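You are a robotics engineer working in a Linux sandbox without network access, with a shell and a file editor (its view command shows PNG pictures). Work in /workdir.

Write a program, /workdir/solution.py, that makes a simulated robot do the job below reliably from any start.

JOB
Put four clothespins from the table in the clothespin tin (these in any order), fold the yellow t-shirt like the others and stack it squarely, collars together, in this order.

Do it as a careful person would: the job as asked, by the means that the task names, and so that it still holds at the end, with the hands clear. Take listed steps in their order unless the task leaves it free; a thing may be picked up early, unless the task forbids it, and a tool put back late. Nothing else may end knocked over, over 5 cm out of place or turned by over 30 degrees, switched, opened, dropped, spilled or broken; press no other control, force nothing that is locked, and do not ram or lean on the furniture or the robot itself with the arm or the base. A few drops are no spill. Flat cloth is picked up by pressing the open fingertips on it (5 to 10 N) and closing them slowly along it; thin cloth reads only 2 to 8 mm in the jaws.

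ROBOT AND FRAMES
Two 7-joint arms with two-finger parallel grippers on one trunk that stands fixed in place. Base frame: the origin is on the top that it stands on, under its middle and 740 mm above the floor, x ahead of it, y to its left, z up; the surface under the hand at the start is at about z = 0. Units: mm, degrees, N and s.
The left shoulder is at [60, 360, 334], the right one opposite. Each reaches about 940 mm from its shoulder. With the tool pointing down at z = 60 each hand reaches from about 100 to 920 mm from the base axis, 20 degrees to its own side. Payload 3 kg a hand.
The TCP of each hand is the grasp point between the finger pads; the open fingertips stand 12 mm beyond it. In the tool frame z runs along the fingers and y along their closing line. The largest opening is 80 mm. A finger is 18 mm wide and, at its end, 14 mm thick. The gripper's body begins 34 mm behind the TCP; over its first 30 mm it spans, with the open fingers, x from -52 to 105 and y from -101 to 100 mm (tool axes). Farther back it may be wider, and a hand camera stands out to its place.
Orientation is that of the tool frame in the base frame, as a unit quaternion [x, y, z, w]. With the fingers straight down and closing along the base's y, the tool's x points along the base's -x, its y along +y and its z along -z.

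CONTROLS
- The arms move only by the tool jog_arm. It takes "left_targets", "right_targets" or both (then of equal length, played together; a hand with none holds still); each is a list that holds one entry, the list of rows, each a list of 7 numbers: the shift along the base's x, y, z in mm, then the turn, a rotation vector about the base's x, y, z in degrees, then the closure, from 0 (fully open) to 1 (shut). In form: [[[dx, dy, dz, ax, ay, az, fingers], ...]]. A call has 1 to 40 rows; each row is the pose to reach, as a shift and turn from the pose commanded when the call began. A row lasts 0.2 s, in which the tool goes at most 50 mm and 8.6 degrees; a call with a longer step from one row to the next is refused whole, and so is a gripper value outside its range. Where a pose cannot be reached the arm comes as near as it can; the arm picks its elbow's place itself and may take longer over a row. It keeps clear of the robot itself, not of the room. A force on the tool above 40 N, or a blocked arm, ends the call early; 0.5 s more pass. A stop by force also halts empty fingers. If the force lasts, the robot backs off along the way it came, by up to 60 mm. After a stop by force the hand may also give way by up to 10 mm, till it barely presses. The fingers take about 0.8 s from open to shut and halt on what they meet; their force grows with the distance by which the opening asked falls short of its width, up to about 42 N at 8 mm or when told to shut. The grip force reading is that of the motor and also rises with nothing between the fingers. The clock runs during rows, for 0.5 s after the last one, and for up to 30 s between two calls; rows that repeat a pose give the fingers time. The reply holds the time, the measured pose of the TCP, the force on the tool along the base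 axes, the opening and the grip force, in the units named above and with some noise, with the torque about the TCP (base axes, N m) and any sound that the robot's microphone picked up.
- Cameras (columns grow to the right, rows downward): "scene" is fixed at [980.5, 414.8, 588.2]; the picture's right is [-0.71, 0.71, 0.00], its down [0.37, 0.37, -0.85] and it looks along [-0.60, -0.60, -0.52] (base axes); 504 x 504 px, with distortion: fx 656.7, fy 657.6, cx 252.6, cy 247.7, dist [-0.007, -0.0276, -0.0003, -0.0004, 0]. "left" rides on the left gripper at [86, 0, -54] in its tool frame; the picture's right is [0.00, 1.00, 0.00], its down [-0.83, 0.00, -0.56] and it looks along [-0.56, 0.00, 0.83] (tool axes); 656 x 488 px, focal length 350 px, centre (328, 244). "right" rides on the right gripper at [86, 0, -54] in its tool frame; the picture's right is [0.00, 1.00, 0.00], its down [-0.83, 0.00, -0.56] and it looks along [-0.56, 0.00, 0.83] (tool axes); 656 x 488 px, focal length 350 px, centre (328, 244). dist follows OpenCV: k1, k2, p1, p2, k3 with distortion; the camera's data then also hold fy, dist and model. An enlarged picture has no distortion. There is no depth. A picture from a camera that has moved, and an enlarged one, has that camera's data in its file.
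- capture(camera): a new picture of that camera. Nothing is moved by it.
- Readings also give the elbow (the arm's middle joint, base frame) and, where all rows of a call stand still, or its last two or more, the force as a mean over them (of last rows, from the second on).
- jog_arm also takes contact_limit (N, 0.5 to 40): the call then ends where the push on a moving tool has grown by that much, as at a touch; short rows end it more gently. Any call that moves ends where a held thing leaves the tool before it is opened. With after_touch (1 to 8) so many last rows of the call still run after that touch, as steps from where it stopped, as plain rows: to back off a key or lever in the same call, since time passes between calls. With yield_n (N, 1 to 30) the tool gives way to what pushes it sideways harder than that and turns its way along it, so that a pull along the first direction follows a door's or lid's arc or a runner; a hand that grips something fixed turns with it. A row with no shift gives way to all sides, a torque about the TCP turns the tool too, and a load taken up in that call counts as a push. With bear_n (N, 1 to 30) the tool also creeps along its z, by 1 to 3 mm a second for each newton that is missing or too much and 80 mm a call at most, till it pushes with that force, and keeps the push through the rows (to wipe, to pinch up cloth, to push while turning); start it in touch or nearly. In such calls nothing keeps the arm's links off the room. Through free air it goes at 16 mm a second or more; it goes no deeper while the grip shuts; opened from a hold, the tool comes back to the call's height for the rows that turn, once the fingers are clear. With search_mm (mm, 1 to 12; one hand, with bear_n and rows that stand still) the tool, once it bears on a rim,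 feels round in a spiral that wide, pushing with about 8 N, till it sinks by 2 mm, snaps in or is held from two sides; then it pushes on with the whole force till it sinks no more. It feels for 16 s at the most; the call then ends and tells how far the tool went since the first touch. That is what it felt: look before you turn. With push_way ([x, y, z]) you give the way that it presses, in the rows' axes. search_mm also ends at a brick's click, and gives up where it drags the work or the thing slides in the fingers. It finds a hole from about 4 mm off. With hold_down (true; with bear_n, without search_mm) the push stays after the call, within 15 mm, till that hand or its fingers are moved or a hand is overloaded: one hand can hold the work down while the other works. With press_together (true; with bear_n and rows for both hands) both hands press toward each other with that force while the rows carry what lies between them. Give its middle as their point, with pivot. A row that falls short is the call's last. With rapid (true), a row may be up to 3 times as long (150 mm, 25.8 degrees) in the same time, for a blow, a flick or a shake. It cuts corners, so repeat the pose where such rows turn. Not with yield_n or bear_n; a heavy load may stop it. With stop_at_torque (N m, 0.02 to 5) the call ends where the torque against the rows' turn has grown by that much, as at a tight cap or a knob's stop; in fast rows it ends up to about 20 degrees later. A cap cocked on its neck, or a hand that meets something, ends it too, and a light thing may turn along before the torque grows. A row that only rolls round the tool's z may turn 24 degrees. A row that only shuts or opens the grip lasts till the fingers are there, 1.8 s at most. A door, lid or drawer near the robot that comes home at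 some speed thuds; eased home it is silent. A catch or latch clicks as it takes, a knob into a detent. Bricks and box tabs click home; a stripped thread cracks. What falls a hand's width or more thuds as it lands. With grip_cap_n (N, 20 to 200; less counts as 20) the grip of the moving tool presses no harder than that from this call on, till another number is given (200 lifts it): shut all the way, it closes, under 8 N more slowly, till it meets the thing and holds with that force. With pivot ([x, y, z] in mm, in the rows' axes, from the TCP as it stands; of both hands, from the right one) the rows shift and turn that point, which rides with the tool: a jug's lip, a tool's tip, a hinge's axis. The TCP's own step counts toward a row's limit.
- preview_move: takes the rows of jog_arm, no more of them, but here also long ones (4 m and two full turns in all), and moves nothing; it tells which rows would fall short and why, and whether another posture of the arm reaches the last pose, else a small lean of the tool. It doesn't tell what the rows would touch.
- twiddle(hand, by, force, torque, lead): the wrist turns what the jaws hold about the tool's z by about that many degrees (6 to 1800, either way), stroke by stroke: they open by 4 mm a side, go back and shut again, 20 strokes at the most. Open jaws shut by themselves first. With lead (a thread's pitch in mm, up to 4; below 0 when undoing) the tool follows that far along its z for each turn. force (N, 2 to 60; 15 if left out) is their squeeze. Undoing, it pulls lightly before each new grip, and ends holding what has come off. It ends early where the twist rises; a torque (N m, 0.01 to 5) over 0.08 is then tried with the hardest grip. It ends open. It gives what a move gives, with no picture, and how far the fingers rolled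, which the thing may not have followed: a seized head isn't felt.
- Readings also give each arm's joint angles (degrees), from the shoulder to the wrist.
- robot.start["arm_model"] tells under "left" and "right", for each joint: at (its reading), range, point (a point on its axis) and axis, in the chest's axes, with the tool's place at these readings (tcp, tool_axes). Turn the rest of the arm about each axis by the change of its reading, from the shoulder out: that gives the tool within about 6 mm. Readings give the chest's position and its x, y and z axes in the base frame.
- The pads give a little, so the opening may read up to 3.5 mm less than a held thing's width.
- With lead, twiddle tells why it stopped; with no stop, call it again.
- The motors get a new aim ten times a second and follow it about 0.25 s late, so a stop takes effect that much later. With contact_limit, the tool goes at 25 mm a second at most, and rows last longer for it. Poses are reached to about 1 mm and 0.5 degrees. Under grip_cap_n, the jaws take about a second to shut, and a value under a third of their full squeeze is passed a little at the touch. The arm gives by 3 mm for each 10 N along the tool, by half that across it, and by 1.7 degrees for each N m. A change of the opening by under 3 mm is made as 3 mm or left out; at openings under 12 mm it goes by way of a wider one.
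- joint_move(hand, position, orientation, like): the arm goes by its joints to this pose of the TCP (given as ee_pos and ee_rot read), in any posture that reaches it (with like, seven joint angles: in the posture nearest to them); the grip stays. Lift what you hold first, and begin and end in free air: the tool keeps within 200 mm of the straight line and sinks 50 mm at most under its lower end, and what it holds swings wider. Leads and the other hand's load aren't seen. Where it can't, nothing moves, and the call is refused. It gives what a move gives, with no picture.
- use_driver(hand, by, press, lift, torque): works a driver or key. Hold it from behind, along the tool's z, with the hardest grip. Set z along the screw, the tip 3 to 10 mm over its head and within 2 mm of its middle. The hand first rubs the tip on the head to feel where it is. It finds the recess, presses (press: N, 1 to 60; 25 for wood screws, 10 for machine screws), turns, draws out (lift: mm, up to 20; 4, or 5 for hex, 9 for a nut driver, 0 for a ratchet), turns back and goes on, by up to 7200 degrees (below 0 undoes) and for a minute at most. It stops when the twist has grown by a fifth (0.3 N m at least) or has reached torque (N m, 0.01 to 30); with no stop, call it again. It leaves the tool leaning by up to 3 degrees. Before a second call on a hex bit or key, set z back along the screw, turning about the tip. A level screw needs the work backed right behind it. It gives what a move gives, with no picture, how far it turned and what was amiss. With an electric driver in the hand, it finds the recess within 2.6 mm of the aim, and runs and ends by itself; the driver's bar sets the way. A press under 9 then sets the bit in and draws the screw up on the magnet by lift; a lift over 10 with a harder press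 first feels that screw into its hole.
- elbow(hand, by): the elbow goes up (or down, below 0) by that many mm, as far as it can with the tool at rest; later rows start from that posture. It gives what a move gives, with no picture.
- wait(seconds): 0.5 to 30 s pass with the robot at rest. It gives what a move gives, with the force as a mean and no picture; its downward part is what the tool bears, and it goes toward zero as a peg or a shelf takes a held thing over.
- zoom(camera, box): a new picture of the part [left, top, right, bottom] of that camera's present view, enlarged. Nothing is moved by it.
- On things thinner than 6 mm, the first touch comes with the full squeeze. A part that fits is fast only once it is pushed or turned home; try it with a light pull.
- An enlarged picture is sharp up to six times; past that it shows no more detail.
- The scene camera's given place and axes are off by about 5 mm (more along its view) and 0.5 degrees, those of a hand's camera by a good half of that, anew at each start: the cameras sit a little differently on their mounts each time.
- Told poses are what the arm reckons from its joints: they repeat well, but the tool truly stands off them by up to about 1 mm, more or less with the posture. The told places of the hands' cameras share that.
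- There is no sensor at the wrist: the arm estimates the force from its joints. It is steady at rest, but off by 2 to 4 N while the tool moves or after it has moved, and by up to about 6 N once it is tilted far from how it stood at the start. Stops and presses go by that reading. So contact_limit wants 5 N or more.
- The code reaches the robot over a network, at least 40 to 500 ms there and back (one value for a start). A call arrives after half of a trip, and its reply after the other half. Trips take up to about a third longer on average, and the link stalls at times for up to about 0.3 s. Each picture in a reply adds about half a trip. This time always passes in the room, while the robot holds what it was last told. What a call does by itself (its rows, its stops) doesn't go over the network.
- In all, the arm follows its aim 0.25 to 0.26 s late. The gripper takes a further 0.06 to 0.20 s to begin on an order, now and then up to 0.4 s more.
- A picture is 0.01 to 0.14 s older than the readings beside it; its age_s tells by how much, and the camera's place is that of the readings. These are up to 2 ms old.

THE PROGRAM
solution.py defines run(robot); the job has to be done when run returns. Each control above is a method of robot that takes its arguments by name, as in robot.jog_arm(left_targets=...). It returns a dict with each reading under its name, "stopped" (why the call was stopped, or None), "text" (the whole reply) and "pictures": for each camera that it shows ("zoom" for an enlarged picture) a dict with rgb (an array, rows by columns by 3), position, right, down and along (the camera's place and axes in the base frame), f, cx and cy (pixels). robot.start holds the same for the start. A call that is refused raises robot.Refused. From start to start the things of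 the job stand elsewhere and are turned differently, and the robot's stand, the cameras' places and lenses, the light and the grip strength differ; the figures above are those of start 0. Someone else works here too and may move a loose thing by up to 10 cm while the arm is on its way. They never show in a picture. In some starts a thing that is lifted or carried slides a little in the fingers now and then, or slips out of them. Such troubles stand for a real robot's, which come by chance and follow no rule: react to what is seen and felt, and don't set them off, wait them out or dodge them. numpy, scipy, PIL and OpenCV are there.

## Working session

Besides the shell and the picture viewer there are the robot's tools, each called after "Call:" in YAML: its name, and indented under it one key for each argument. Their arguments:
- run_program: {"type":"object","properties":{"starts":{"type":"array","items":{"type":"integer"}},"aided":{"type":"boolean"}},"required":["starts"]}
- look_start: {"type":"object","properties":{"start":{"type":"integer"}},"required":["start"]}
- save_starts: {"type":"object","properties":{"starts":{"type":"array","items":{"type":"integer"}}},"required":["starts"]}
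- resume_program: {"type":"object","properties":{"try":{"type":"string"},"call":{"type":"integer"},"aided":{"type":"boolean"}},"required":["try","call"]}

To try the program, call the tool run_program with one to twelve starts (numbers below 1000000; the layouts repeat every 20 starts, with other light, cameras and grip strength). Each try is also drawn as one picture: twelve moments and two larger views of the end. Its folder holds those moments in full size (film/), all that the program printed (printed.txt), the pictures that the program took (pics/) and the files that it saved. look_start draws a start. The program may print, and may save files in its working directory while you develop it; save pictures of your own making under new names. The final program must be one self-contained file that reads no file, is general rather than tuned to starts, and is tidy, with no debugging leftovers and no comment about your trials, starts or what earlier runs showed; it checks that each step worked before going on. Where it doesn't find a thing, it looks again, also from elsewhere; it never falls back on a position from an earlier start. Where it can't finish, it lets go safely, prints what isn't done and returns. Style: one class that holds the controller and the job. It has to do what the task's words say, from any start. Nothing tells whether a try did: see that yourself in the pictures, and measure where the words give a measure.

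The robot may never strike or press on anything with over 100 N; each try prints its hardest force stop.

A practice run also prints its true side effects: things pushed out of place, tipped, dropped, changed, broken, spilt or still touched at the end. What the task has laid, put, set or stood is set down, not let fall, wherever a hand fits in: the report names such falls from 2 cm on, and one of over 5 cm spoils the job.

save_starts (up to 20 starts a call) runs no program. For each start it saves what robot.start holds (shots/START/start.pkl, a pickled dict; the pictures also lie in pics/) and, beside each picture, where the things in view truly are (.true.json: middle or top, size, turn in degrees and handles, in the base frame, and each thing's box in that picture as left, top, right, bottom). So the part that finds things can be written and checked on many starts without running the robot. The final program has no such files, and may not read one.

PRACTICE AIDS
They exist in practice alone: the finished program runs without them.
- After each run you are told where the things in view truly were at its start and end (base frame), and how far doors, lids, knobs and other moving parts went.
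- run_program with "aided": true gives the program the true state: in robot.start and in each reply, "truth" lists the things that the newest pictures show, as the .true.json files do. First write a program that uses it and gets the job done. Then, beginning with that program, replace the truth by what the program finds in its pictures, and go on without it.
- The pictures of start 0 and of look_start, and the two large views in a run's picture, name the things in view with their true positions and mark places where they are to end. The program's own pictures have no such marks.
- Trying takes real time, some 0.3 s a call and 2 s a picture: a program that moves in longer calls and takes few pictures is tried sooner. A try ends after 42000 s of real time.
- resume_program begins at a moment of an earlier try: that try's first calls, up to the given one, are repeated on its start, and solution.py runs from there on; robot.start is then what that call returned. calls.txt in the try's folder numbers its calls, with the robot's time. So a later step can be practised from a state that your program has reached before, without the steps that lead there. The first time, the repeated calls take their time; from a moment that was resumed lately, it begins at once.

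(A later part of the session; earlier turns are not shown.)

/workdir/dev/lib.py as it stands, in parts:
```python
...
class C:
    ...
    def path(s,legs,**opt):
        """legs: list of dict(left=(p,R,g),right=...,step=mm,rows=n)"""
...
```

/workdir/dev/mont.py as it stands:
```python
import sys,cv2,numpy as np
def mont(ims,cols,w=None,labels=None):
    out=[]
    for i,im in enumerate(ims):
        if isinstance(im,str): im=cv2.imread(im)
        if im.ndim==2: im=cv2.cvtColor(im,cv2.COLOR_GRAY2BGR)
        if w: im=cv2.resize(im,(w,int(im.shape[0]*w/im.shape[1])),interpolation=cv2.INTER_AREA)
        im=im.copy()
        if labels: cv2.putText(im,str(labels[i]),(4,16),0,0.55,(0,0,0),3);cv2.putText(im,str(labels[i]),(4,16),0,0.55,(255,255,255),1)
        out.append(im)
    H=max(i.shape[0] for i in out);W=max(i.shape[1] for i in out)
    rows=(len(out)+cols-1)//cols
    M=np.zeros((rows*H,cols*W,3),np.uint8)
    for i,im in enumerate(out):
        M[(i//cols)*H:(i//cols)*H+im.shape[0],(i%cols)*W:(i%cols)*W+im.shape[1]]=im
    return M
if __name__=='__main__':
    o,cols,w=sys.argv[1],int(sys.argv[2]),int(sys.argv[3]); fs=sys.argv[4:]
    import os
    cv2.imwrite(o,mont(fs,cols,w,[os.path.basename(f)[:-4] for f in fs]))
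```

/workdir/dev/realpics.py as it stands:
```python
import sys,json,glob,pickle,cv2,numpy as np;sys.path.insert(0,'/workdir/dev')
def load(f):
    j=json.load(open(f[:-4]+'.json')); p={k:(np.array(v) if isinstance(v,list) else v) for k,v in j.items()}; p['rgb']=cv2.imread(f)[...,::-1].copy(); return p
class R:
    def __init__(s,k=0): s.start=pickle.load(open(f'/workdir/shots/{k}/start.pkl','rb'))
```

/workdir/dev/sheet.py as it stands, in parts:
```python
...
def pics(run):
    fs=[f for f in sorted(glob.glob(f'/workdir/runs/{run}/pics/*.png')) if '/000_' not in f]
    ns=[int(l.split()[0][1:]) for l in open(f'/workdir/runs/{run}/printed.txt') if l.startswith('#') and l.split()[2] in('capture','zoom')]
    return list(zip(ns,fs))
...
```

```bash
cd /workdir; sed -n 760,1018p dev/job.py
```

```text
    def hold_longest(self, cloth, by_middle):
        """Take the lowest point in turns, until the hands hold the shirt's far-apart ends."""
        hand, other = 'left', 'right'
        if len(cloth) * 4 < 45e3:
            self.move({hand: dict(at=(*cloth.mean(0), 170), yaw=0, pitch=0, opening=50)},
                      {hand: self.above(hand, 75)}, {hand: dict(opening=0)})
        if not 0.5 < self.width(hand) < 35 or self.aim[hand]['opening']:
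            self.move({hand: self.above(hand, max(self.place(hand)[2], 170), opening=40)})
            middle = cloth[np.linalg.norm(cloth - cloth.mean(0), axis=1).argmin()]
            self.pinch({hand: (middle if by_middle else self.tip(cloth, 90), -90, 0)})
        for turn in range(4):
            self.check_hold(hand)
            cloth = self.lay_strip(hand)
            for inset in (20, 32):
                outward = 90 * SIDE[other]
                if self.pinch({other: (self.tip(cloth, outward, inset), -outward, 0)}):
                    break
            else:
                break
            if turn and self.held_line()[1] > 450 - 20 * turn:
                return
            self.release(hand)
            hand, other = other, hand
        raise RuntimeError('the ends of the shirt were not found')

    def open_up(self, cloth, by_middle):
        """Lay the shirt out by its longest diagonal, then by one end and a third corner."""
        self.hold_longest(cloth, by_middle)
        span = self.hang(330, self.held_line()[1] + 30)
        self.lay(span, (230, 0, 360), (310, 0, 280), (620, 0, 70), (680, 0, 22))
        cloth = self.overview()[0]
        third = self.tip(cloth, 180)
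        end = max(self.tip(cloth, 70), self.tip(cloth, -70), key=lambda end: abs(end[1] - third[1]))
        self.take(third, end)
        span = self.hang(370, min(490, self.held_line()[1] + 50))
        self.lay(span, (250, 0, 400), (310, 0, 320), (610, 0, 70), (670, 0, 22))

    def lay_by_hem(self, cloth, frame, face_up):
        """Take the hem's corners and draw the shirt onto the table, face down and hem near.

        Where that would leave it face up, it is set down sideways and the hands change corners.
        """
        hem = cloth[self.local(cloth, frame)[:, 0] < 130]
        self.take(*(self.tip(hem, frame[1] + 135 * side, 22) for side in (1, -1)))
        _, span, heading = self.held_line()
        span = self.hang(430, 330 if span < 275 else 0)
        if (self.way(frame[1]) @ self.way(heading - 90) > 0) == face_up:
            self.lay(span, (470, -20, 430, 135), (480, -110, 380, 170), (480, -120, 200, 170),
                     (480, 50, 22, 170))
            cloth = self.overview()[0]
            reach = cloth @ self.way(80)
            hem = cloth[reach > reach.max() - 90]
            self.take(*(self.tip(hem, heading, 22) for heading in (35, 125)), slant=(1, 0))
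            span = self.hang(430, 330 if self.held_line()[1] < 275 else 0)
        self.lay(span, (770, 0, 460), (765, 0, 350), (410, 0, 70), (295, 0, 22))

    def lay_by_shoulders(self, frame, short):
        """Take the shoulders and lay the shirt down again, so that its hem can fall open."""
        self.take(*(self.world(frame, SHIRT[4, 0] - short - 16, 128 * side) for side in (1, -1)))
        span = self.hang(400, 0)
        self.lay(span, (215, 0, 400), (275, 0, 320), (580, 0, 70), (640, 0, 22))

    def spread(self):
        """Work on the shirt until it lies flat and face down; gives its places and its frame."""
        tries = mishaps = 0
        while self.now['clock'] < PATIENCE:
            try:
                cloth, face_up = self.overview()
                frame, rating = self.find_hem(cloth)
                short, sides, top = self.flaws(cloth, frame)
                in_place = abs(frame[0] - (275, 0)).max() < 45 and abs(frame[1]) < 15
                squared = in_place and rating > 0.85 and not face_up and top < 16
                if squared and short < 22 + 8 * tries and sides < 14 + 3 * tries:
                    return cloth, self.middle_line(cloth, frame)
                tries = tries + 1 if rating > 0.58 and tries < 4 else 0
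                if not tries:
                    self.open_up(cloth, by_middle=mishaps % 2)
                elif squared:
                    self.lay_by_shoulders(frame, short)
                else:
                    self.lay_by_hem(cloth, frame, face_up)
            except self.errors as trouble:
                print('Spreading the shirt:', trouble)
                mishaps += 1
                self.let_go()
        raise RuntimeError('the shirt could not be spread out')

    # ------------------------------------------------------------------ folding and stacking

    def fold_over(self, creases, inward, height, rise, stroke):
        """Take what each hand holds along an arc to its mirror place over a crease, and let it go."""
        def arc(hand, angle):
            start = self.place(hand)
            radius = (creases[hand] - start[:2]) @ inward
            return start + (*(inward * radius * (1 - np.cos(angle))),
                            (height - start[2]) * angle / np.pi + rise * radius * np.sin(angle))

        self.move(*({hand: dict(at=arc(hand, angle)) for hand in SIDE}
                    for angle in np.linspace(0, np.pi, 9)[1:]), step=36)
        self.check_hold(*SIDE)
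        self.release(*SIDE, stroke=stroke * inward)

    def fold_side(self, cloth, frame, hand, crease):
        """Fold the sleeve and hem corner on a hand's side over a line this far from the middle."""
        side = SIDE[hand]
        flat = self.local(cloth, frame) * (1, side)
        inward = self.way(frame[1] - 90 * side)
        for inset in (8, 16, 24):
            grips = {hand: self.tip(flat[abs(flat[:, 0] - 310) < 60], 90, inset + 8),
                     OTHER[hand]: (22, self.edge(flat[:, ::-1], 22) - inset)}
            if self.pinch({each: (self.world(frame, along, side * across), frame[1], 0)
                           for each, (along, across) in grips.items()}, opening=30, toward=inward):
                creases = {hand: self.world(frame, 0, side * (crease + 4)),
                           OTHER[hand]: self.world(frame, 0, side * (crease - 4))}
                return self.fold_over(creases, inward, height=26, rise=0.7, stroke=35)
        raise RuntimeError('the fingers missed the side of the shirt')

    def fold_sides(self):
        """Spread the shirt on the cleared table and fold both sides in, to the width of the others."""
        if self.pile_home:
            self.clear_pile()
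        cloth, frame = self.spread()
        self.fold_side(cloth, frame, 'left', STRIP[1] / 2)
        cloth = self.overview(8)[0]
        flat = self.local(cloth, frame)[:, ::-1]
        reach = np.array([self.edge(flat, along) for along in range(30, 371, 20)])
        if abs(reach - STRIP[1] / 2).max() > 25:
            return False
        self.fold_side(cloth, frame, 'right', STRIP[1] - np.median(reach))
        return True

    def take_end(self, cloth, heading, depth, height):
        """Gather the corners of the end from which the cloth runs along a heading, this deep."""
        frame = np.zeros(2), heading
        flat = self.local(cloth, frame)
        middle = np.median(flat[flat[:, 0] < flat[:, 0].min() + 100, 1])
        ends = [-self.edge(flat * (-1, 1), middle + 66 * side) for side in (1, -1)]
        for depth in (depth, depth + 6, depth + 14):
            spots = [self.world(frame, end + depth / 2 - 4, middle + 73 * side)
                     for end, side in zip(ends, (1, -1))]
            if self.pinch_pair(*sorted(spots, key=lambda spot: -spot[1]), height=height,
                               opening=depth + 8, toward=self.way(heading)):
                return depth
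        raise RuntimeError('the fingers missed the end of the shirt')

    def fold_down(self):
        """Roll the collar over onto the hem, so low that the sleeves cannot swing out."""
        cloth, face_up = self.overview(8)
        frame, size = self.rectangle(cloth, 0)
        if face_up or (abs(size - STRIP) > (35, 24)).any() or len(cloth) * 4 < 0.86 * size.prod():
            return False
        depth = self.take_end(cloth, frame[1] + 180, 40, 5)
        crease = self.world(frame, size[0] / 2 - PILE[0] - 2 - depth / 2, 0)
        self.fold_over(dict.fromkeys(SIDE, crease), -self.way(frame[1]), height=34, rise=0.36,
                       stroke=depth + 6)
        return True

    def neat(self, cloth, face_up):
        """Whether the shirt lies front up with the size of the others and nothing sticking out."""
        frame, size = self.rectangle(cloth, 180)
        flat = self.local(cloth, frame)[:, ::-1]
        sides = np.array([[self.edge(flat * (side, 1), along) for along in range(-90, 71, 8)]
                          for side in (1, -1)])
        return (face_up and abs(size - PILE).max() < 23 and len(cloth) * 4 > 0.84 * size.prod()
                and (sides.max(1) - np.median(sides, 1)).max() < 12)

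    def slide_on_pile(self):
        """Push the pile behind the folded shirt, take that by its fold and draw it up onto the pile."""
        for pile_in_line in (False, True):
            cloth, face_up = self.overview(15, (400, 70, 540))
            frame, size = self.rectangle(cloth, 180)
            behind = self.world(frame, -(size[0] + PILE[0]) / 2 - 50, 0)
            if not self.neat(cloth, face_up) or size[1] > PILE[1] + 19 or behind[0] > 680:
                return False
            if not pile_in_line:
                self.move_pile(behind, frame[1])
        self.take_end(cloth, frame[1], 26, 10)
        grips = {hand: self.local(self.place(hand)[:2], frame) for hand in SIDE}
        self.move({hand: self.above(hand, 55) for hand in SIDE},
                  *({hand: dict(at=(*self.world(self.pile, along + ahead, across), PILE_HEIGHT + above),
                                yaw=self.aim[hand]['yaw'] + self.pile[1] - frame[1], pitch=None)
                     for hand, (along, across) in grips.items()}
                    for ahead, above in ((204, 72), (54, 70), (9, 45), (-6, 28))), step=22)
        self.check_hold(*SIDE)
        self.release(*SIDE)
        return True

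    def stacked(self):
        """Whether the shirt lies neatly on the pile and along its edges."""
        cloth, face_up = self.overview(PILE_HEIGHT + 15, (565, 70, 480), 16)
        top = self.rectangle(cloth, self.pile[1])[0]
        self.pile_under_shirt = self.local(self.pile[0], top), self.pile[1] - top[1]
        flat = self.local(cloth, self.pile)
        misses = flat.max(0) - np.divide(PILE, 2), flat.min(0) + np.divide(PILE, 2)
        return self.neat(cloth, face_up) and np.abs(misses).max() < 22

    def clear_pile(self):
        """Draw the shirt off the pile if it lies on it, and push the pile back to its place."""
        self.pile_under_shirt = None
        for _ in range(3):
            cloth = self.overview(PILE_HEIGHT)[0]
            if self.within(cloth, self.pile, PILE, 0).sum() < 200:
                return self.move_pile(*self.pile_home)
            spot = self.tip(cloth, 0, 35)
            if self.pinch({'left': (spot, -90, 0)}, height=PILE_HEIGHT + 10):
                self.move({'left': dict(at=(*spot, 330), pitch=None)}, {'left': dict(at=(330, 0, 330))},
                          {'left': dict(at=(330, 0, 30))})
                self.release('left')
        raise RuntimeError('the shirt could not be taken off the pile')

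    def stack_shirt(self):
        """Fold the shirt and stack it.

        Each step looks at the shirt and tells whether it lay as it should; if not, the work begins
        anew.  A step that only met with a mishap is tried again.
        """
        if np.linalg.norm(self.tin[0] - TIN_PARK) > 20:
            self.slide_tin(TIN_PARK, 0)
        steps = self.fold_sides, self.fold_down, self.slide_on_pile, self.stacked
        done = 0
        while done < len(steps):
            try:
                done = done + 1 if steps[done]() else 0
                if not done:
                    print('The shirt does not lie as it should; folding it anew.')
            except self.errors as trouble:
                if self.now['clock'] > PATIENCE:
                    raise
                print('Folding the shirt:', trouble)
                self.let_go()

    # ------------------------------------------------------------------ the job

    def attempt(self, undone, step, *arguments):
        """Do a step; where it fails, let go and say what is not done."""
        try:
            step(*arguments)
            return True
        except self.errors as trouble:
            print('Not done: %s (%s).' % (undone, trouble))
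        try:
            self.let_go()
        except self.errors as trouble:
            print('The hands could not be taken clear (%s).' % trouble)
        return False

    def run(self):
        if self.attempt('the clothespins, and the shirt after them', self.fill_tin):
            self.attempt('folding and stacking the shirt', self.stack_shirt)
            if self.pile_home:
                self.attempt('putting the pile back', self.move_pile, *self.pile_home)
            if self.tin_home:
                self.attempt('putting the tin back', self.slide_tin, *self.tin_home)
            self.attempt('taking the hands clear', self.withdraw, *SIDE)


def run(robot):
    Housework(robot).run()
```

```bash
cd /workdir; cat dev/tail.py; cat dev/exp9.py; cat dev/exp10.py; cat dev/exp14.py; cat dev/sheet.py; cat /tmp/f4.py; cat /tmp/c1.py
```

```text
# ======================= development tail =======================
import time, sys
np.set_printoptions(precision=0, suppress=True, linewidth=220)


class Logged:
    def __init__(s, r, quiet=False):
        s.r = r; s.start = r.start; s.Refused = r.Refused; s.n = 0; s.truth = s.old = None; s.quiet = quiet; s.t0 = time.time()

    def __getattr__(s, name):
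        def call(**kw):
            t = time.time(); out = getattr(s.r, name)(**kw); s.n += 1
            f = sys._getframe(1); who = []
            while f and len(who) < 2:
                if f.f_code.co_name not in ('jog', 'move', 'look', 'call', 'lower'): who.append(f.f_code.co_name)
                f = f.f_back
            line = f"#{s.n} {who[0]} {name} real{time.time()-t:.0f} "
            for o in out.get('truth', []):
                if o['name'] == 'yellow t-shirt':
                    s.truth = o
                    if name == 'capture': line += f"own {np.array(o['own_corners']).astype(int).tolist()} neck {o['neck']} open {o['lies_open']} " + str({k: v for k, v in o.items() if k not in ('own_corners', 'neck', 'lies_open', 'name', 'box')}) if o != s.old else ''
                    s.old = o
            if 'clock' in out:
                hs = [h for h in SIDE if h + '_targets' in kw or kw.get('hand') == h]
                line += f"t={out['clock']} " + (f"{len(kw[hs[0]+'_targets'][0])}r " if name == 'jog_arm' else '') + str({k: v for k, v in kw.items() if 'targets' not in k} or '')
                for h in hs: line += f" {h[0].upper()}{np.array(out[h+'_ee_pos'])} w{out[h+'_grip_width']} F{np.array(out[h+'_wrist_force'])} j{np.array(out[h+'_joint angles'])}"
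                line += ' ' + str(out['stopped'] or '') + ' ' + ' | '.join(l for l in out['text'].split('\n') if l and not l.startswith(('left_', 'right_', 'clock', 'chest', 'left joints', 'right joints')))[:400]
            if not s.quiet: print(line, flush=True)
            return out
        return call


class OutOfTime(BaseException):
    pass


PATIENCE = 760


class Exp(Housework):
    LIMIT = 900

    def jog(self, rows, **options):
        if self.now['clock'] > self.LIMIT: raise OutOfTime
        return super().jog(rows, **options)

    def find_hem(self, cloth):
        fr, sc = super().find_hem(cloth); print('HEM', self.robot.n, fr, round(float(sc), 2), np.round(self.flaws(cloth, fr)), 'area', len(cloth) * 4); return fr, sc

    def middle_line(self, cloth, frame):
        fr = super().middle_line(cloth, frame); print('MIDDLE', fr[0], round(float(fr[1]), 1)); return fr

    def find_shirt(self, *a):
        cloth, up = super().find_shirt(*a); fr, size = self.rectangle(cloth, 180)
        print('SHIRT', self.robot.n, 't', self.now['clock'], 'up', up, 'rect', fr[0], round(float(fr[1])), size, round(len(cloth) * 4 / size.prod(), 2)); return cloth, up

    def look_at_pile(self):
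        super().look_at_pile(); print('PILE', self.robot.n, self.pile[0], round(float(self.pile[1])))

    def fold_side(self, cloth, frame, hand, crease):
        flat = self.local(cloth, frame)[:, ::-1]
        print('REACH', hand, round(crease), np.array([self.edge(flat, along) for along in range(30, 371, 20)])); return super().fold_side(cloth, frame, hand, crease)

    def neat(self, cloth, up):
        r = super().neat(cloth, up); print('NEAT', r); return r

    def stacked(self):
        r = super().stacked(); print('STACK', r, self.pile_under_shirt); return r

    def take_pin(self, pin, shift):
        r = super().take_pin(pin, shift); print('PIN', self.robot.n, pin[0], round(float(pin[1])), shift, r); return r

    def run(self, pins=True):
        try:
            if not pins:
                self.tin = TIN_PARK, 0; self.fill_tin = lambda: None; self.slide_tin = lambda *a: None
            super().run(); print('END', self.now['clock'])
        except OutOfTime:
            print('OUT OF TIME')
        except Exception:
            import traceback; traceback.print_exc(file=sys.stdout)


def run(robot):
    Exp(Logged(robot)).run()


class OutOfTime(BaseException):
    pass


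PATIENCE = 760


class Exp(Housework):
    LIMIT = 900

    def jog(self, rows, **options):
        if self.now['clock'] > self.LIMIT: raise OutOfTime
        return super().jog(rows, **options)

    def find_hem(self, cloth):
        fr, sc = super().find_hem(cloth); print('HEM', self.robot.n, fr, round(float(sc), 2), np.round(self.flaws(cloth, fr)), 'area', len(cloth) * 4); return fr, sc

    def middle_line(self, cloth, frame):
        fr = super().middle_line(cloth, frame); print('MIDDLE', fr[0], round(float(fr[1]), 1)); return fr

    def find_shirt(self, *a):
        cloth, up = super().find_shirt(*a); fr, size = self.rectangle(cloth, 180)
        print('SHIRT', self.robot.n, 't', self.now['clock'], 'up', up, 'rect', fr[0], round(float(fr[1])), size, round(len(cloth) * 4 / size.prod(), 2)); return cloth, up

    def look_at_pile(self):
        super().look_at_pile(); print('PILE', self.robot.n, self.pile[0], round(float(self.pile[1])))

    def fold_side(self, cloth, frame, hand, crease):
        flat = self.local(cloth, frame)[:, ::-1]
        print('REACH', hand, round(crease), np.array([self.edge(flat, along) for along in range(30, 371, 20)])); return super().fold_side(cloth, frame, hand, crease)

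    def neat(self, cloth, up):
        r = super().neat(cloth, up); print('NEAT', r); return r

    def stacked(self):
        r = super().stacked(); print('STACK', r, self.pile_under_shirt); return r

    def take_pin(self, pin, shift):
        r = super().take_pin(pin, shift); print('PIN', self.robot.n, pin[0], round(float(pin[1])), shift, r); return r

    def run(self, pins=True):
        try:
            if not pins:
                self.tin = TIN_PARK, 0; self.fill_tin = lambda: None; self.slide_tin = lambda *a: None
            super().run(); print('END', self.now['clock'])
        except OutOfTime:
            print('OUT OF TIME')
        except Exception:
            import traceback; traceback.print_exc(file=sys.stdout)


def run(robot):
    Exp(Logged(robot)).run()


Exp9 = Exp


class Exp(Exp9):
    def fold_sides(self):
        if self.pile_home: self.clear_pile()
        self.count = getattr(self, 'count', 0) + 1
        if self.count > 2: raise OutOfTime
        return True

    def fold_down(self):
        r = self.robot.r
        U = r.c.UV; u, v, z = U[:, 0].copy(), U[:, 1].copy(), 4.5 - U[:, 2] * 1.6
        for s, h in ((1, 12), (-1, 17)):
            m = u * s > 92; u[m] = s * 184 - u[m]; z[m] = h - z[m]
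            m = u * s < -85; m &= U[:, 0] * s > 92; u[m] = -s * 85
        m = v > 228; v[m] = 440 - v[m]; z[m] = 36 - z[m]
        r.c.x[:, :2] = self.local(np.c_[v, u], (0, r.rs.uniform(-5, 5))) + (200, 0); r.c.x[:, 2] = z; r.awake = 1.5
        return True

    def stacked(self):
        return super().stacked() and (self.count > 1 or self.robot.r.seed % 2 == 0)


class OutOfTime(BaseException):
    pass


PATIENCE = 110


class Exp(Housework):
    LIMIT = 900

    def jog(self, rows, **options):
        if self.now['clock'] > self.LIMIT: raise OutOfTime
        return super().jog(rows, **options)

    def find_hem(self, cloth):
        fr, sc = super().find_hem(cloth); print('HEM', self.robot.n, fr, round(float(sc), 2), np.round(self.flaws(cloth, fr)), 'area', len(cloth) * 4); return fr, sc

    def middle_line(self, cloth, frame):
        fr = super().middle_line(cloth, frame); print('MIDDLE', fr[0], round(float(fr[1]), 1)); return fr

    def find_shirt(self, *a):
        cloth, up = super().find_shirt(*a); fr, size = self.rectangle(cloth, 180)
        print('SHIRT', self.robot.n, 't', self.now['clock'], 'up', up, 'rect', fr[0], round(float(fr[1])), size, round(len(cloth) * 4 / size.prod(), 2)); return cloth, up

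    def look_at_pile(self):
        super().look_at_pile(); print('PILE', self.robot.n, self.pile[0], round(float(self.pile[1])))

    def fold_side(self, cloth, frame, hand, crease):
        flat = self.local(cloth, frame)[:, ::-1]
        print('REACH', hand, round(crease), np.array([self.edge(flat, along) for along in range(30, 371, 20)])); return super().fold_side(cloth, frame, hand, crease)

    def neat(self, cloth, up):
        r = super().neat(cloth, up); print('NEAT', r); return r

    def stacked(self):
        r = super().stacked(); print('STACK', r, self.pile_under_shirt); return r

    def take_pin(self, pin, shift):
        r = super().take_pin(pin, shift); print('PIN', self.robot.n, pin[0], round(float(pin[1])), shift, r); return r

    def run(self, pins=True):
        try:
            if not pins:
                self.tin = TIN_PARK, 0; self.fill_tin = lambda: None; self.slide_tin = lambda *a: None
            super().run(); print('END', self.now['clock'])
        except OutOfTime:
            print('OUT OF TIME')
        except Exception:
            import traceback; traceback.print_exc(file=sys.stdout)


def run(robot):
    Exp(Logged(robot)).run()
"""python3 dev/sheet.py run first last [cols]: left/right pictures of a run, numbered like printed.txt"""
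import sys,glob,re,cv2,os;sys.path.insert(0,'/workdir/dev')
from mont import mont
def pics(run):
    fs=[f for f in sorted(glob.glob(f'/workdir/runs/{run}/pics/*.png')) if '/000_' not in f]
    ns=[int(l.split()[0][1:]) for l in open(f'/workdir/runs/{run}/printed.txt') if l.startswith('#') and l.split()[2] in('capture','zoom')]
    return list(zip(ns,fs))
if __name__=='__main__':
    out=[]
    for a in sys.argv[2:]:
        run,lo,hi=a.split(':'); run=glob.glob(f'/workdir/runs/*_start{run}')[-1].split('/')[-1]
        out+=[(f'{run[9:]}#{n}',cv2.imread(f)[:340,110:550]) for n,f in pics(run) if int(lo)<=n<=int(hi)]
    c=int(sys.argv[1]); cv2.imwrite('/tmp/a.png',mont([p for n,p in out],c,1920//c,[n for n,p in out]))
import sys,re,glob,cv2,numpy as np;sys.path.insert(0,'/workdir/dev')
from sheet import pics
from realpics import load
from mont import mont
G={};exec(open('/workdir/dev/job.py').read(),G);H=G['Housework']
h=H.__new__(H);h.tin=(np.array([365.,-347]),0)
ims=[];lab=[]
for a in sys.argv[2:]:
    k,*ns=a.split(':'); run=sorted(glob.glob(f'/workdir/runs/*_start{k}'))[-1]; P=dict(pics(run.split('/')[-1])); shift=H.finger_offset(load(run+'/pics/000_left.png'))
    for n in ns:
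        n,z=(n.split('z')+['15'])[:2]; p=load(P[int(n)]); p['position']=p['position']-p['right']*shift
        c=h.find_shirt(p,int(z))[0]; fr,size=h.rectangle(c,180); R=max(150,size.max()/2+30)
        m=np.round(fr[0]); im=np.uint8(np.clip(np.exp(h.from_above(p,int(z),(m[0]-R,m[0]+R,m[1]-R,m[1]+R),R/200)[0])-6,0,255))[...,::-1]
        ims.append(im.copy()); lab.append(f'{k}#{n} {size[0]:.0f}x{size[1]:.0f}')
c=int(sys.argv[1]); cv2.imwrite('/tmp/a.png',mont(ims,c,min(400,1920//c),lab))
import sys,re,glob,cv2,numpy as np;sys.path.insert(0,'/workdir/dev')
from sheet import pics
from realpics import load
from mont import mont
G={};exec(open('/workdir/dev/job.py').read(),G);H=G['Housework']
ims=[];lab=[]
for run in sorted(glob.glob('/workdir/runs/01[2356]_*')):
    P=pics(run.split('/')[-1]); o=[]
    for hand in ('right','left'):
        fs=[run+f'/pics/000_{hand}.png']+[f for n,f in P if hand in f][:7]
        o.append(' '.join('%5.1f'%H.finger_offset(load(f)) for f in fs))
    print(run[14:].ljust(13),o[0],'|',o[1])
for k in (127,129,138):
    run=glob.glob(f'/workdir/runs/016_start{k}')[0]
    for f in [run+'/pics/000_right.png']+[f for n,f in pics(run.split('/')[-1])][:2]:
        im=cv2.imread(f); cv2.line(im,(328,0),(328,488),(0,255,0),1); ims.append(im); lab.append(str(k))
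cv2.imwrite('/tmp/a.png',mont(ims,3,600,lab))
```

```bash
cd /workdir; ls runs/016_start129; cat runs/016_start129/calls.txt | head -8; for k in 121 129 130 131 138 127; do echo == $k; grep -v '^#' runs/016_start$k/printed.txt | tail -n 22; done
```

```text
calls.txt
film
film.png
pics
printed.txt
solution.py
1 2.4 s jog_arm
2 2.9 s capture
3 6.7 s jog_arm
4 7.2 s capture
5 8.7 s jog_arm
6 9.9 s jog_arm
7 11.5 s jog_arm
8 12.9 s jog_arm
== 121
HEM 232 (array([269.,   3.]), np.float64(1.0)) 1.08 [-6.  3. 13.] area 138736
MIDDLE [269.   2.] 2.6
REACH left 92 [159. 158. 156. 155. 156. 157. 156. 157. 156. 155. 154. 153. 154. 163. 170. 178. 185. 186.]
SHIRT 239 t 614.9 up False rect [487. -51.] 181 [436. 326.] 0.78
REACH right 90 [91. 92. 91. 92. 92. 91. 92. 91. 92. 93. 94. 93. 94. 94. 95. 96. 95. 94.]
SHIRT 246 t 633.4 up False rect [482.  23.] 184 [447. 206.] 0.86
SHIRT 253 t 653.4 up True rect [324.   6.] 189 [224. 198.] 0.91
NEAT True
PILE 255 [497. 525.] 206
PILE 262 [600.  55.] 191
SHIRT 265 t 695.2 up True rect [324.   7.] 189 [224. 197.] 0.9
NEAT True
SHIRT 273 t 717.4 up True rect [592.  57.] 192 [223. 206.] 0.9
NEAT True
STACK True (array([-7.,  4.]), np.float64(-0.6490936279296875))
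SHIRT 275 t 718.6 up True rect [591.  58.] 192 [224. 206.] 0.89
PILE 275 [599.  55.] 191
SHIRT 290 t 757.3 up True rect [566. 239.] 187 [223. 206.] 0.9
PILE 290 [574. 236.] 186
SHIRT 297 t 781.0 up True rect [486. 526.] 206 [226. 208.] 0.89
PILE 297 [494. 525.] 205
END 804.8
== 129
HEM 115 (array([272.,  -1.]), np.float64(0.0)) 1.11 [4. 2. 9.] area 139988
MIDDLE [272.  -2.] 1.5
REACH left 92 [157. 157. 156. 156. 153. 155. 154. 153. 153. 153. 154. 189. 207. 222. 214. 201. 189. 172.]
SHIRT 122 t 323.0 up False rect [483. -63.] 180 [430. 338.] 0.76
REACH right 85 [ 89.  89.  90.  90.  91.  93.  94.  96.  97.  99.  98. 100.  99.  98.  98.  99.  99.  98.]
SHIRT 129 t 344.0 up False rect [483.  12.] 181 [433. 192.] 0.92
SHIRT 142 t 384.3 up True rect [317.   8.] 178 [219. 187.] 0.93
NEAT True
PILE 144 [502. 510.] 151
PILE 151 [597.   7.] 180
SHIRT 154 t 431.2 up True rect [317.   8.] 178 [218. 187.] 0.92
NEAT True
SHIRT 161 t 453.4 up True rect [590.   6.] 182 [218. 193.] 0.96
NEAT True
STACK True (array([-7., -1.]), np.float64(-2.436648368835449))
SHIRT 163 t 455.4 up True rect [590.   6.] 183 [219. 193.] 0.96
PILE 163 [597.   7.] 180
SHIRT 172 t 489.3 up True rect [519. 247.] 203 [222. 193.] 0.94
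PILE 172 [525. 250.] 201
SHIRT 179 t 515.7 up True rect [498. 518.] 152 [225. 196.] 0.93
PILE 179 [504. 515.] 149
END 536.8
== 130
HEM 175 (array([264.,   1.]), np.float64(1.0)) 1.07 [-8.  5.  6.] area 137824
MIDDLE [264.   1.] 0.8
REACH left 92 [159. 161. 161. 160. 160. 162. 161. 161. 161. 161. 162. 162. 172. 181. 189. 199. 211. 206.]
SHIRT 182 t 401.9 up False rect [483. -47.] 180 [438. 286.] 0.85
REACH right 91 [91. 91. 92. 92. 92. 92. 93. 93. 93. 93. 92. 92. 92. 90. 89. 91. 91. 88.]
SHIRT 189 t 418.7 up False rect [482.   3.] 182 [439. 187.] 0.95
SHIRT 196 t 436.8 up True rect [324.  -0.] 184 [217. 186.] 0.94
NEAT True
PILE 198 [577. 470.] 191
PILE 205 [602.  24.] 185
SHIRT 208 t 475.2 up True rect [322.  -0.] 184 [219. 186.] 0.93
NEAT True
SHIRT 215 t 493.5 up True rect [596.  25.] 183 [215. 188.] 0.94
NEAT True
STACK True (array([-6.,  1.]), np.float64(1.5940263271331787))
SHIRT 217 t 494.4 up True rect [596.  25.] 183 [215. 188.] 0.93
PILE 217 [602.  24.] 185
SHIRT 226 t 522.8 up True rect [593. 241.] 176 [217. 190.] 0.93
PILE 226 [599. 240.] 178
SHIRT 233 t 544.1 up True rect [574. 475.] 187 [217. 190.] 0.93
PILE 233 [580. 474.] 189
END 564.2
== 131
HEM 108 (array([269.,   0.]), np.float64(2.0)) 1.07 [-6. 12. 15.] area 139696
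MIDDLE [269.   0.] -0.8
REACH left 92 [162. 160. 161. 161. 159. 159. 160. 162. 162. 163. 163. 169. 177. 186. 194. 200. 207. 203.]
SHIRT 116 t 270.4 up False rect [479. -54.] 178 [445. 279.] 0.84
REACH right 97 [86. 86. 87. 87. 87. 87. 88. 86. 86. 87. 85. 85. 85. 86. 84. 84. 83. 83.]
SHIRT 123 t 289.9 up False rect [484. -12.] 180 [444. 188.] 0.95
SHIRT 130 t 312.3 up True rect [315. -13.] 180 [242. 194.] 0.89
NEAT True
PILE 132 [553. 455.] 165
PILE 139 [604.  -7.] 182
SHIRT 142 t 358.1 up True rect [315. -13.] 180 [242. 194.] 0.89
NEAT True
SHIRT 150 t 382.1 up True rect [604.  -9.] 184 [233. 202.] 0.9
NEAT True
STACK True (array([-0., -2.]), np.float64(-1.4611189365386963))
SHIRT 152 t 384.0 up True rect [604.  -9.] 184 [233. 201.] 0.9
PILE 152 [604.  -7.] 182
SHIRT 161 t 417.1 up True rect [561. 247.] 191 [232. 201.] 0.9
PILE 161 [561. 248.] 190
SHIRT 168 t 440.2 up True rect [554. 458.] 166 [232. 202.] 0.9
PILE 168 [555. 459.] 165
END 467.4
== 138
HEM 146 (array([268.,  10.]), np.float64(-2.0)) 1.09 [-9.  4. 15.] area 137784
MIDDLE [268.  10.] -3.2
REACH left 92 [162. 159. 158. 157. 158. 160. 161. 162. 161. 161. 161. 182. 211. 218. 225. 227. 221. 176.]
SHIRT 153 t 368.9 up False rect [477. -41.] 175 [448. 271.] 0.86
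REACH right 90 [88. 91. 92. 93. 94. 95. 97. 96. 96. 96. 95. 94. 93. 92. 91. 90. 90. 90.]
SHIRT 160 t 387.5 up False rect [479.  -1.] 175 [444. 190.] 0.93
SHIRT 167 t 407.4 up True rect [323.   5.] 169 [223. 193.] 0.93
NEAT True
PILE 169 [510. 459.] 205
PILE 180 [603. -43.] 170
SHIRT 183 t 457.5 up True rect [323.   5.] 169 [223. 193.] 0.94
NEAT True
SHIRT 191 t 479.7 up True rect [597. -44.] 170 [222. 204.] 0.93
NEAT True
STACK True (array([-5., -1.]), np.float64(0.0288848876953125))
SHIRT 193 t 481.0 up True rect [596. -44.] 170 [222. 203.] 0.93
PILE 193 [602. -43.] 170
SHIRT 202 t 513.5 up True rect [585. 235.] 190 [223. 204.] 0.92
PILE 202 [590. 237.] 190
SHIRT 213 t 541.5 up True rect [505. 462.] 202 [225. 204.] 0.91
PILE 213 [510. 465.] 202
END 563.5
== 127
PILE 206 [603.  16.] 182
SHIRT 209 t 529.5 up True rect [300.   3.] 182 [238. 201.] 0.9
NEAT True
SHIRT 217 t 552.6 up True rect [599.  19.] 183 [230. 216.] 0.89
NEAT False
STACK False (array([-4.,  4.]), np.float64(-0.5242877006530762))
The shirt does not lie as it should; folding it anew.
SHIRT 220 t 558.4 up True rect [602.  17.] 180 [244. 218.] 0.89
SHIRT 227 t 581.1 up True rect [328.  20.] 169 [181. 170.] 0.77
PILE 229 [605.  16.] 182
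PILE 240 [590. 237.] 184
PILE 251 [531. 595.] 191
SHIRT 254 t 659.0 up True rect [319.  10.] 162 [197. 178.] 0.77
HEM 254 (array([407.,  63.]), np.float64(-116.0)) -0.2 [ 276.  196. 1147.] area 27204
SHIRT 261 t 682.4 up True rect [572.  38.] 172 [163. 323.] 0.73
SHIRT 266 t 698.5 up True rect [568. -24.] 180 [212. 344.] 0.75
SHIRT 271 t 717.1 up True rect [569.  25.] 180 [222. 330.] 0.7
SHIRT 276 t 734.6 up True rect [565.  -7.] 191 [200. 383.] 0.74
SHIRT 286 t 760.1 up False rect [558.  13.] 180 [300. 490.] 0.69
Not done: folding and stacking the shirt (the shirt could not be spread out).
PILE 297 [532. 596.] 191
END 807.8
```

```bash
cd /workdir; export OMP_NUM_THREADS=1; timeout 500 python3 /tmp/c1.py
```

```text
012_start60     1.4   1.4   1.4   1.4   1.4   1.4   1.4   1.4 |  -2.2  -2.4  -2.2  -2.4  -2.4  -2.4  -2.4  -2.4
012_start61    -2.2  -2.1  -2.4  -2.4  -2.4  -2.5  -2.4  -2.4 |   4.5   4.5   4.2   4.3   4.7   4.5   4.2   4.5
012_start64     2.2   2.2   2.4   2.4   2.2   2.4   2.4   2.4 |  -3.1  -3.0  -3.1  -3.1  -3.1  -3.1  -3.1  -3.1
012_start67    -2.1  -1.9  -1.9  -2.1  -2.1  -2.1  -1.9  -2.1 |   2.2   2.4   2.4   2.5   2.5   2.4   2.4   2.4
012_start69     2.7   0.1   0.1   0.1   0.1   0.1   0.1   0.1 |  -1.1  -1.2  -1.2  -1.1  -1.2  -1.2  -1.2  -1.2
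012_start72    -2.1  -1.9  -1.9  -1.9  -1.9  -2.1  -1.9  -2.1 |  -1.6  -1.6  -1.6  -1.5  -1.5  -1.5  -1.5  -1.5
013_start82     4.7   5.1   4.8   4.8   5.0   5.0   5.0   5.0 |  -1.9  -1.8  -1.6  -1.8  -1.8  -1.8  -1.8  -1.9
013_start83    -2.5  -2.5  -2.7  -2.7  -2.5  -2.7  -2.7  -2.7 |  -0.8  -0.9  -0.8  -0.8  -0.8  -0.8  -0.8  -0.8
013_start85     3.0   3.0   3.0   3.0   3.0   2.9   2.9   3.0 |   1.2
013_start88    -3.0  -3.1  -3.1  -3.3  -3.1  -3.5  -3.3  -3.5 |  -1.2  -1.2  -1.1  -1.2  -1.1  -1.2  -1.2  -1.2
013_start93     2.7   2.5   2.5   2.5   2.4   2.4   2.5   2.4 |   3.3   3.3   3.5   3.3   3.3   3.5   3.3   3.5
013_start96    -1.4  -1.2  -1.4  -1.4  -1.4  -1.4  -1.4  -1.4 |   2.4   2.4   2.4   2.4   2.4   2.2   2.4   2.4
015_start100    0.3   0.3   0.1   0.1   0.1   0.1   0.1   0.1 |   1.1
015_start104   -3.6  -3.8  -3.9  -4.0  -3.9  -4.0  -4.0  -4.0 |  -0.1
015_start105    2.4   2.4   2.2   2.4   2.4   2.4   2.4   2.4 |   4.7
015_start108   -0.5  -0.5  -0.5  -0.6  -0.6  -0.5  -0.6  -0.6 |  -1.1
015_start112    1.2   1.2   1.4   1.4   1.5   1.4   1.4   1.5 |  -0.8
015_start114    1.8   1.9   1.9   1.8   1.9   1.9   1.9   1.9 |   1.2
016_start121   -1.5  -1.5  -1.5  -1.5  -1.5  -1.5  -1.5  -1.5 |  -1.2  -1.2  -1.1  -1.2  -1.2  -1.2  -1.2  -1.2
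016_start127    1.6  -3.9  -3.8  -3.8  -3.8  -3.8  -3.8  -3.8 |  -3.5  -3.3  -3.1  -3.3  -3.3  -3.3  -3.3  -3.3
016_start129    3.0   2.9   2.9   2.9   2.9   2.9   2.9   2.7 |  -0.6  -0.5  -0.5  -0.6  -0.5  -0.6  -0.5  -0.5
016_start130    1.5   1.5   1.5   1.5   1.4   1.5   1.5   1.4 |   0.9   0.8   0.9   0.9   0.9   0.9   0.9   0.9
016_start131   -4.2  -4.3  -4.2  -4.2  -4.0  -4.2  -4.3  -4.2 |   2.9   2.7   2.9   2.7   2.7   2.9   2.7   2.9
016_start138   -0.8  -0.9  -0.9  -0.8  -0.8  -0.8  -0.8  -0.8 |   1.2   1.2   1.2   1.2   1.4   1.2   1.4   1.2
```

```bash
cd /workdir; rm -f /tmp/a.png; export OMP_NUM_THREADS=1; python3 /tmp/f4.py 5 121:273z57:297z57 129:161z57:179z57 130:215z57:233z57 131:150z57:168z57 138:191z57:213z57
```

```text
(no output)
```

View /tmp/a.png

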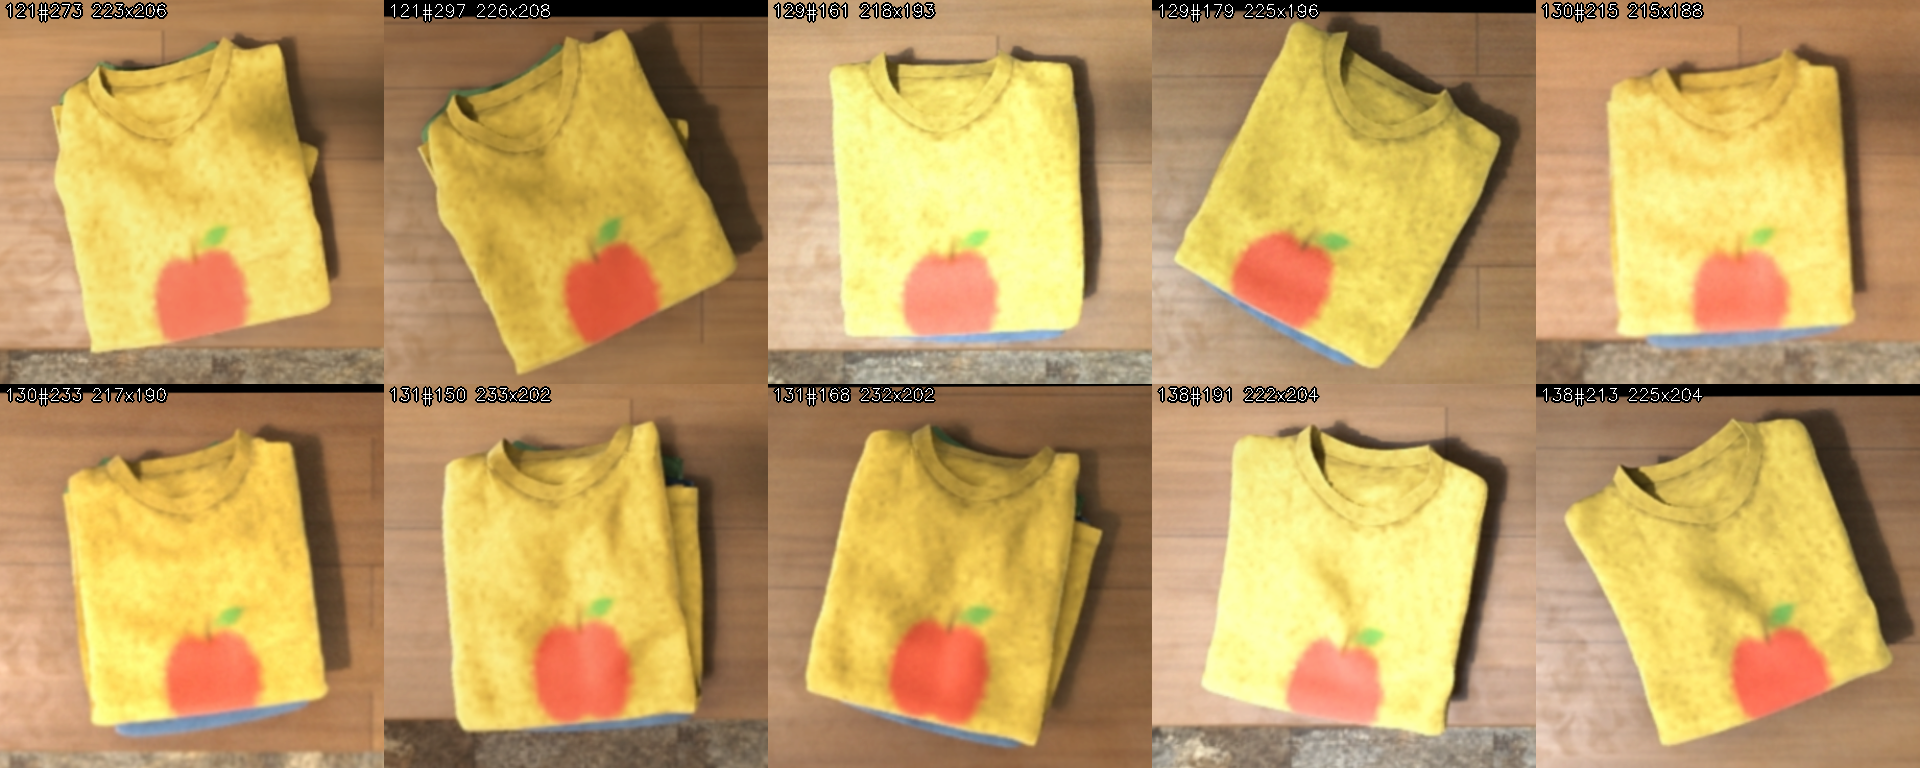

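```bash
cd /workdir; grep -v '^#' runs/016_start121/printed.txt | head -n 48 | tail -n 30; rm -f /tmp/a.png; export OMP_NUM_THREADS=1; python3 - <<'E'
import sys;sys.path.insert(0,'/workdir/dev')
from sheet import pics
print([n for n,f in pics('016_start121')])
E
```

```text
REACH right 83 [ 96.  97.  96. 101. 102. 103. 102. 102. 102. 101. 101. 100.  99.  98.  99.  98.  97.  96.]
SHIRT 130 t 303.7 up False rect [450.   3.] 181 [430. 192.] 0.93
SHIRT 137 t 324.0 up True rect [276.   9.] 189 [211. 200.] 0.91
NEAT True
PILE 139 [494. 522.] 207
PILE 146 [542.  55.] 190
SHIRT 149 t 366.9 up True rect [278.   7.] 188 [209. 201.] 0.91
NEAT True
SHIRT 156 t 386.5 up True rect [539.  60.] 187 [187. 204.] 0.94
NEAT False
STACK False (array([-2.,  6.]), np.float64(2.3699498176574707))
The shirt does not lie as it should; folding it anew.
SHIRT 159 t 393.3 up True rect [535.  60.] 188 [201. 211.] 0.93
SHIRT 167 t 416.4 up True rect [352.  20.] 146 [159. 166.] 0.76
PILE 169 [601.  71.] 194
PILE 180 [576. 243.] 185
PILE 187 [498. 524.] 205
SHIRT 190 t 477.3 up True rect [343.  16.] 146 [169. 178.] 0.77
HEM 190 (array([309., 119.]), np.float64(-33.0)) -0.26 [ 278.  199. 1146.] area 23004
SHIRT 197 t 500.4 up False rect [558.  17.] 189 [175. 357.] 0.71
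SHIRT 202 t 516.2 up False rect [581.  10.] 184 [178. 396.] 0.67
SHIRT 212 t 540.5 up False rect [568.  17.] 179 [274. 518.] 0.59
SHIRT 222 t 566.1 up False rect [546.  -1.] 173 [333. 438.] 0.72
HEM 222 (array([382.,  26.]), np.float64(-8.0)) 1.08 [102.   9.  28.] area 104840
SHIRT 232 t 594.5 up False rect [485.   1.] 178 [432. 419.] 0.77
HEM 232 (array([269.,   3.]), np.float64(1.0)) 1.08 [-6.  3. 13.] area 138736
MIDDLE [269.   2.] 2.6
REACH left 92 [159. 158. 156. 155. 156. 157. 156. 157. 156. 155. 154. 153. 154. 163. 170. 178. 185. 186.]
SHIRT 239 t 614.9 up False rect [487. -51.] 181 [436. 326.] 0.78
REACH right 90 [91. 92. 91. 92. 92. 91. 92. 91. 92. 93. 94. 93. 94. 94. 95. 96. 95. 94.]
[2, 4, 10, 15, 21, 26, 32, 37, 43, 48, 50, 56, 59, 66, 71, 76, 85, 97, 106, 116, 123, 130, 137, 139, 146, 149, 156, 159, 167, 169, 180, 187, 190, 197, 202, 212, 222, 232, 239, 246, 253, 255, 262, 265, 273, 275, 290, 297, 299, 305]
```

```bash
cd /workdir; rm -f /tmp/a.png; export OMP_NUM_THREADS=1; python3 dev/sheet.py 4 121:137:187 127:217:220
```

```text
(no output)
```

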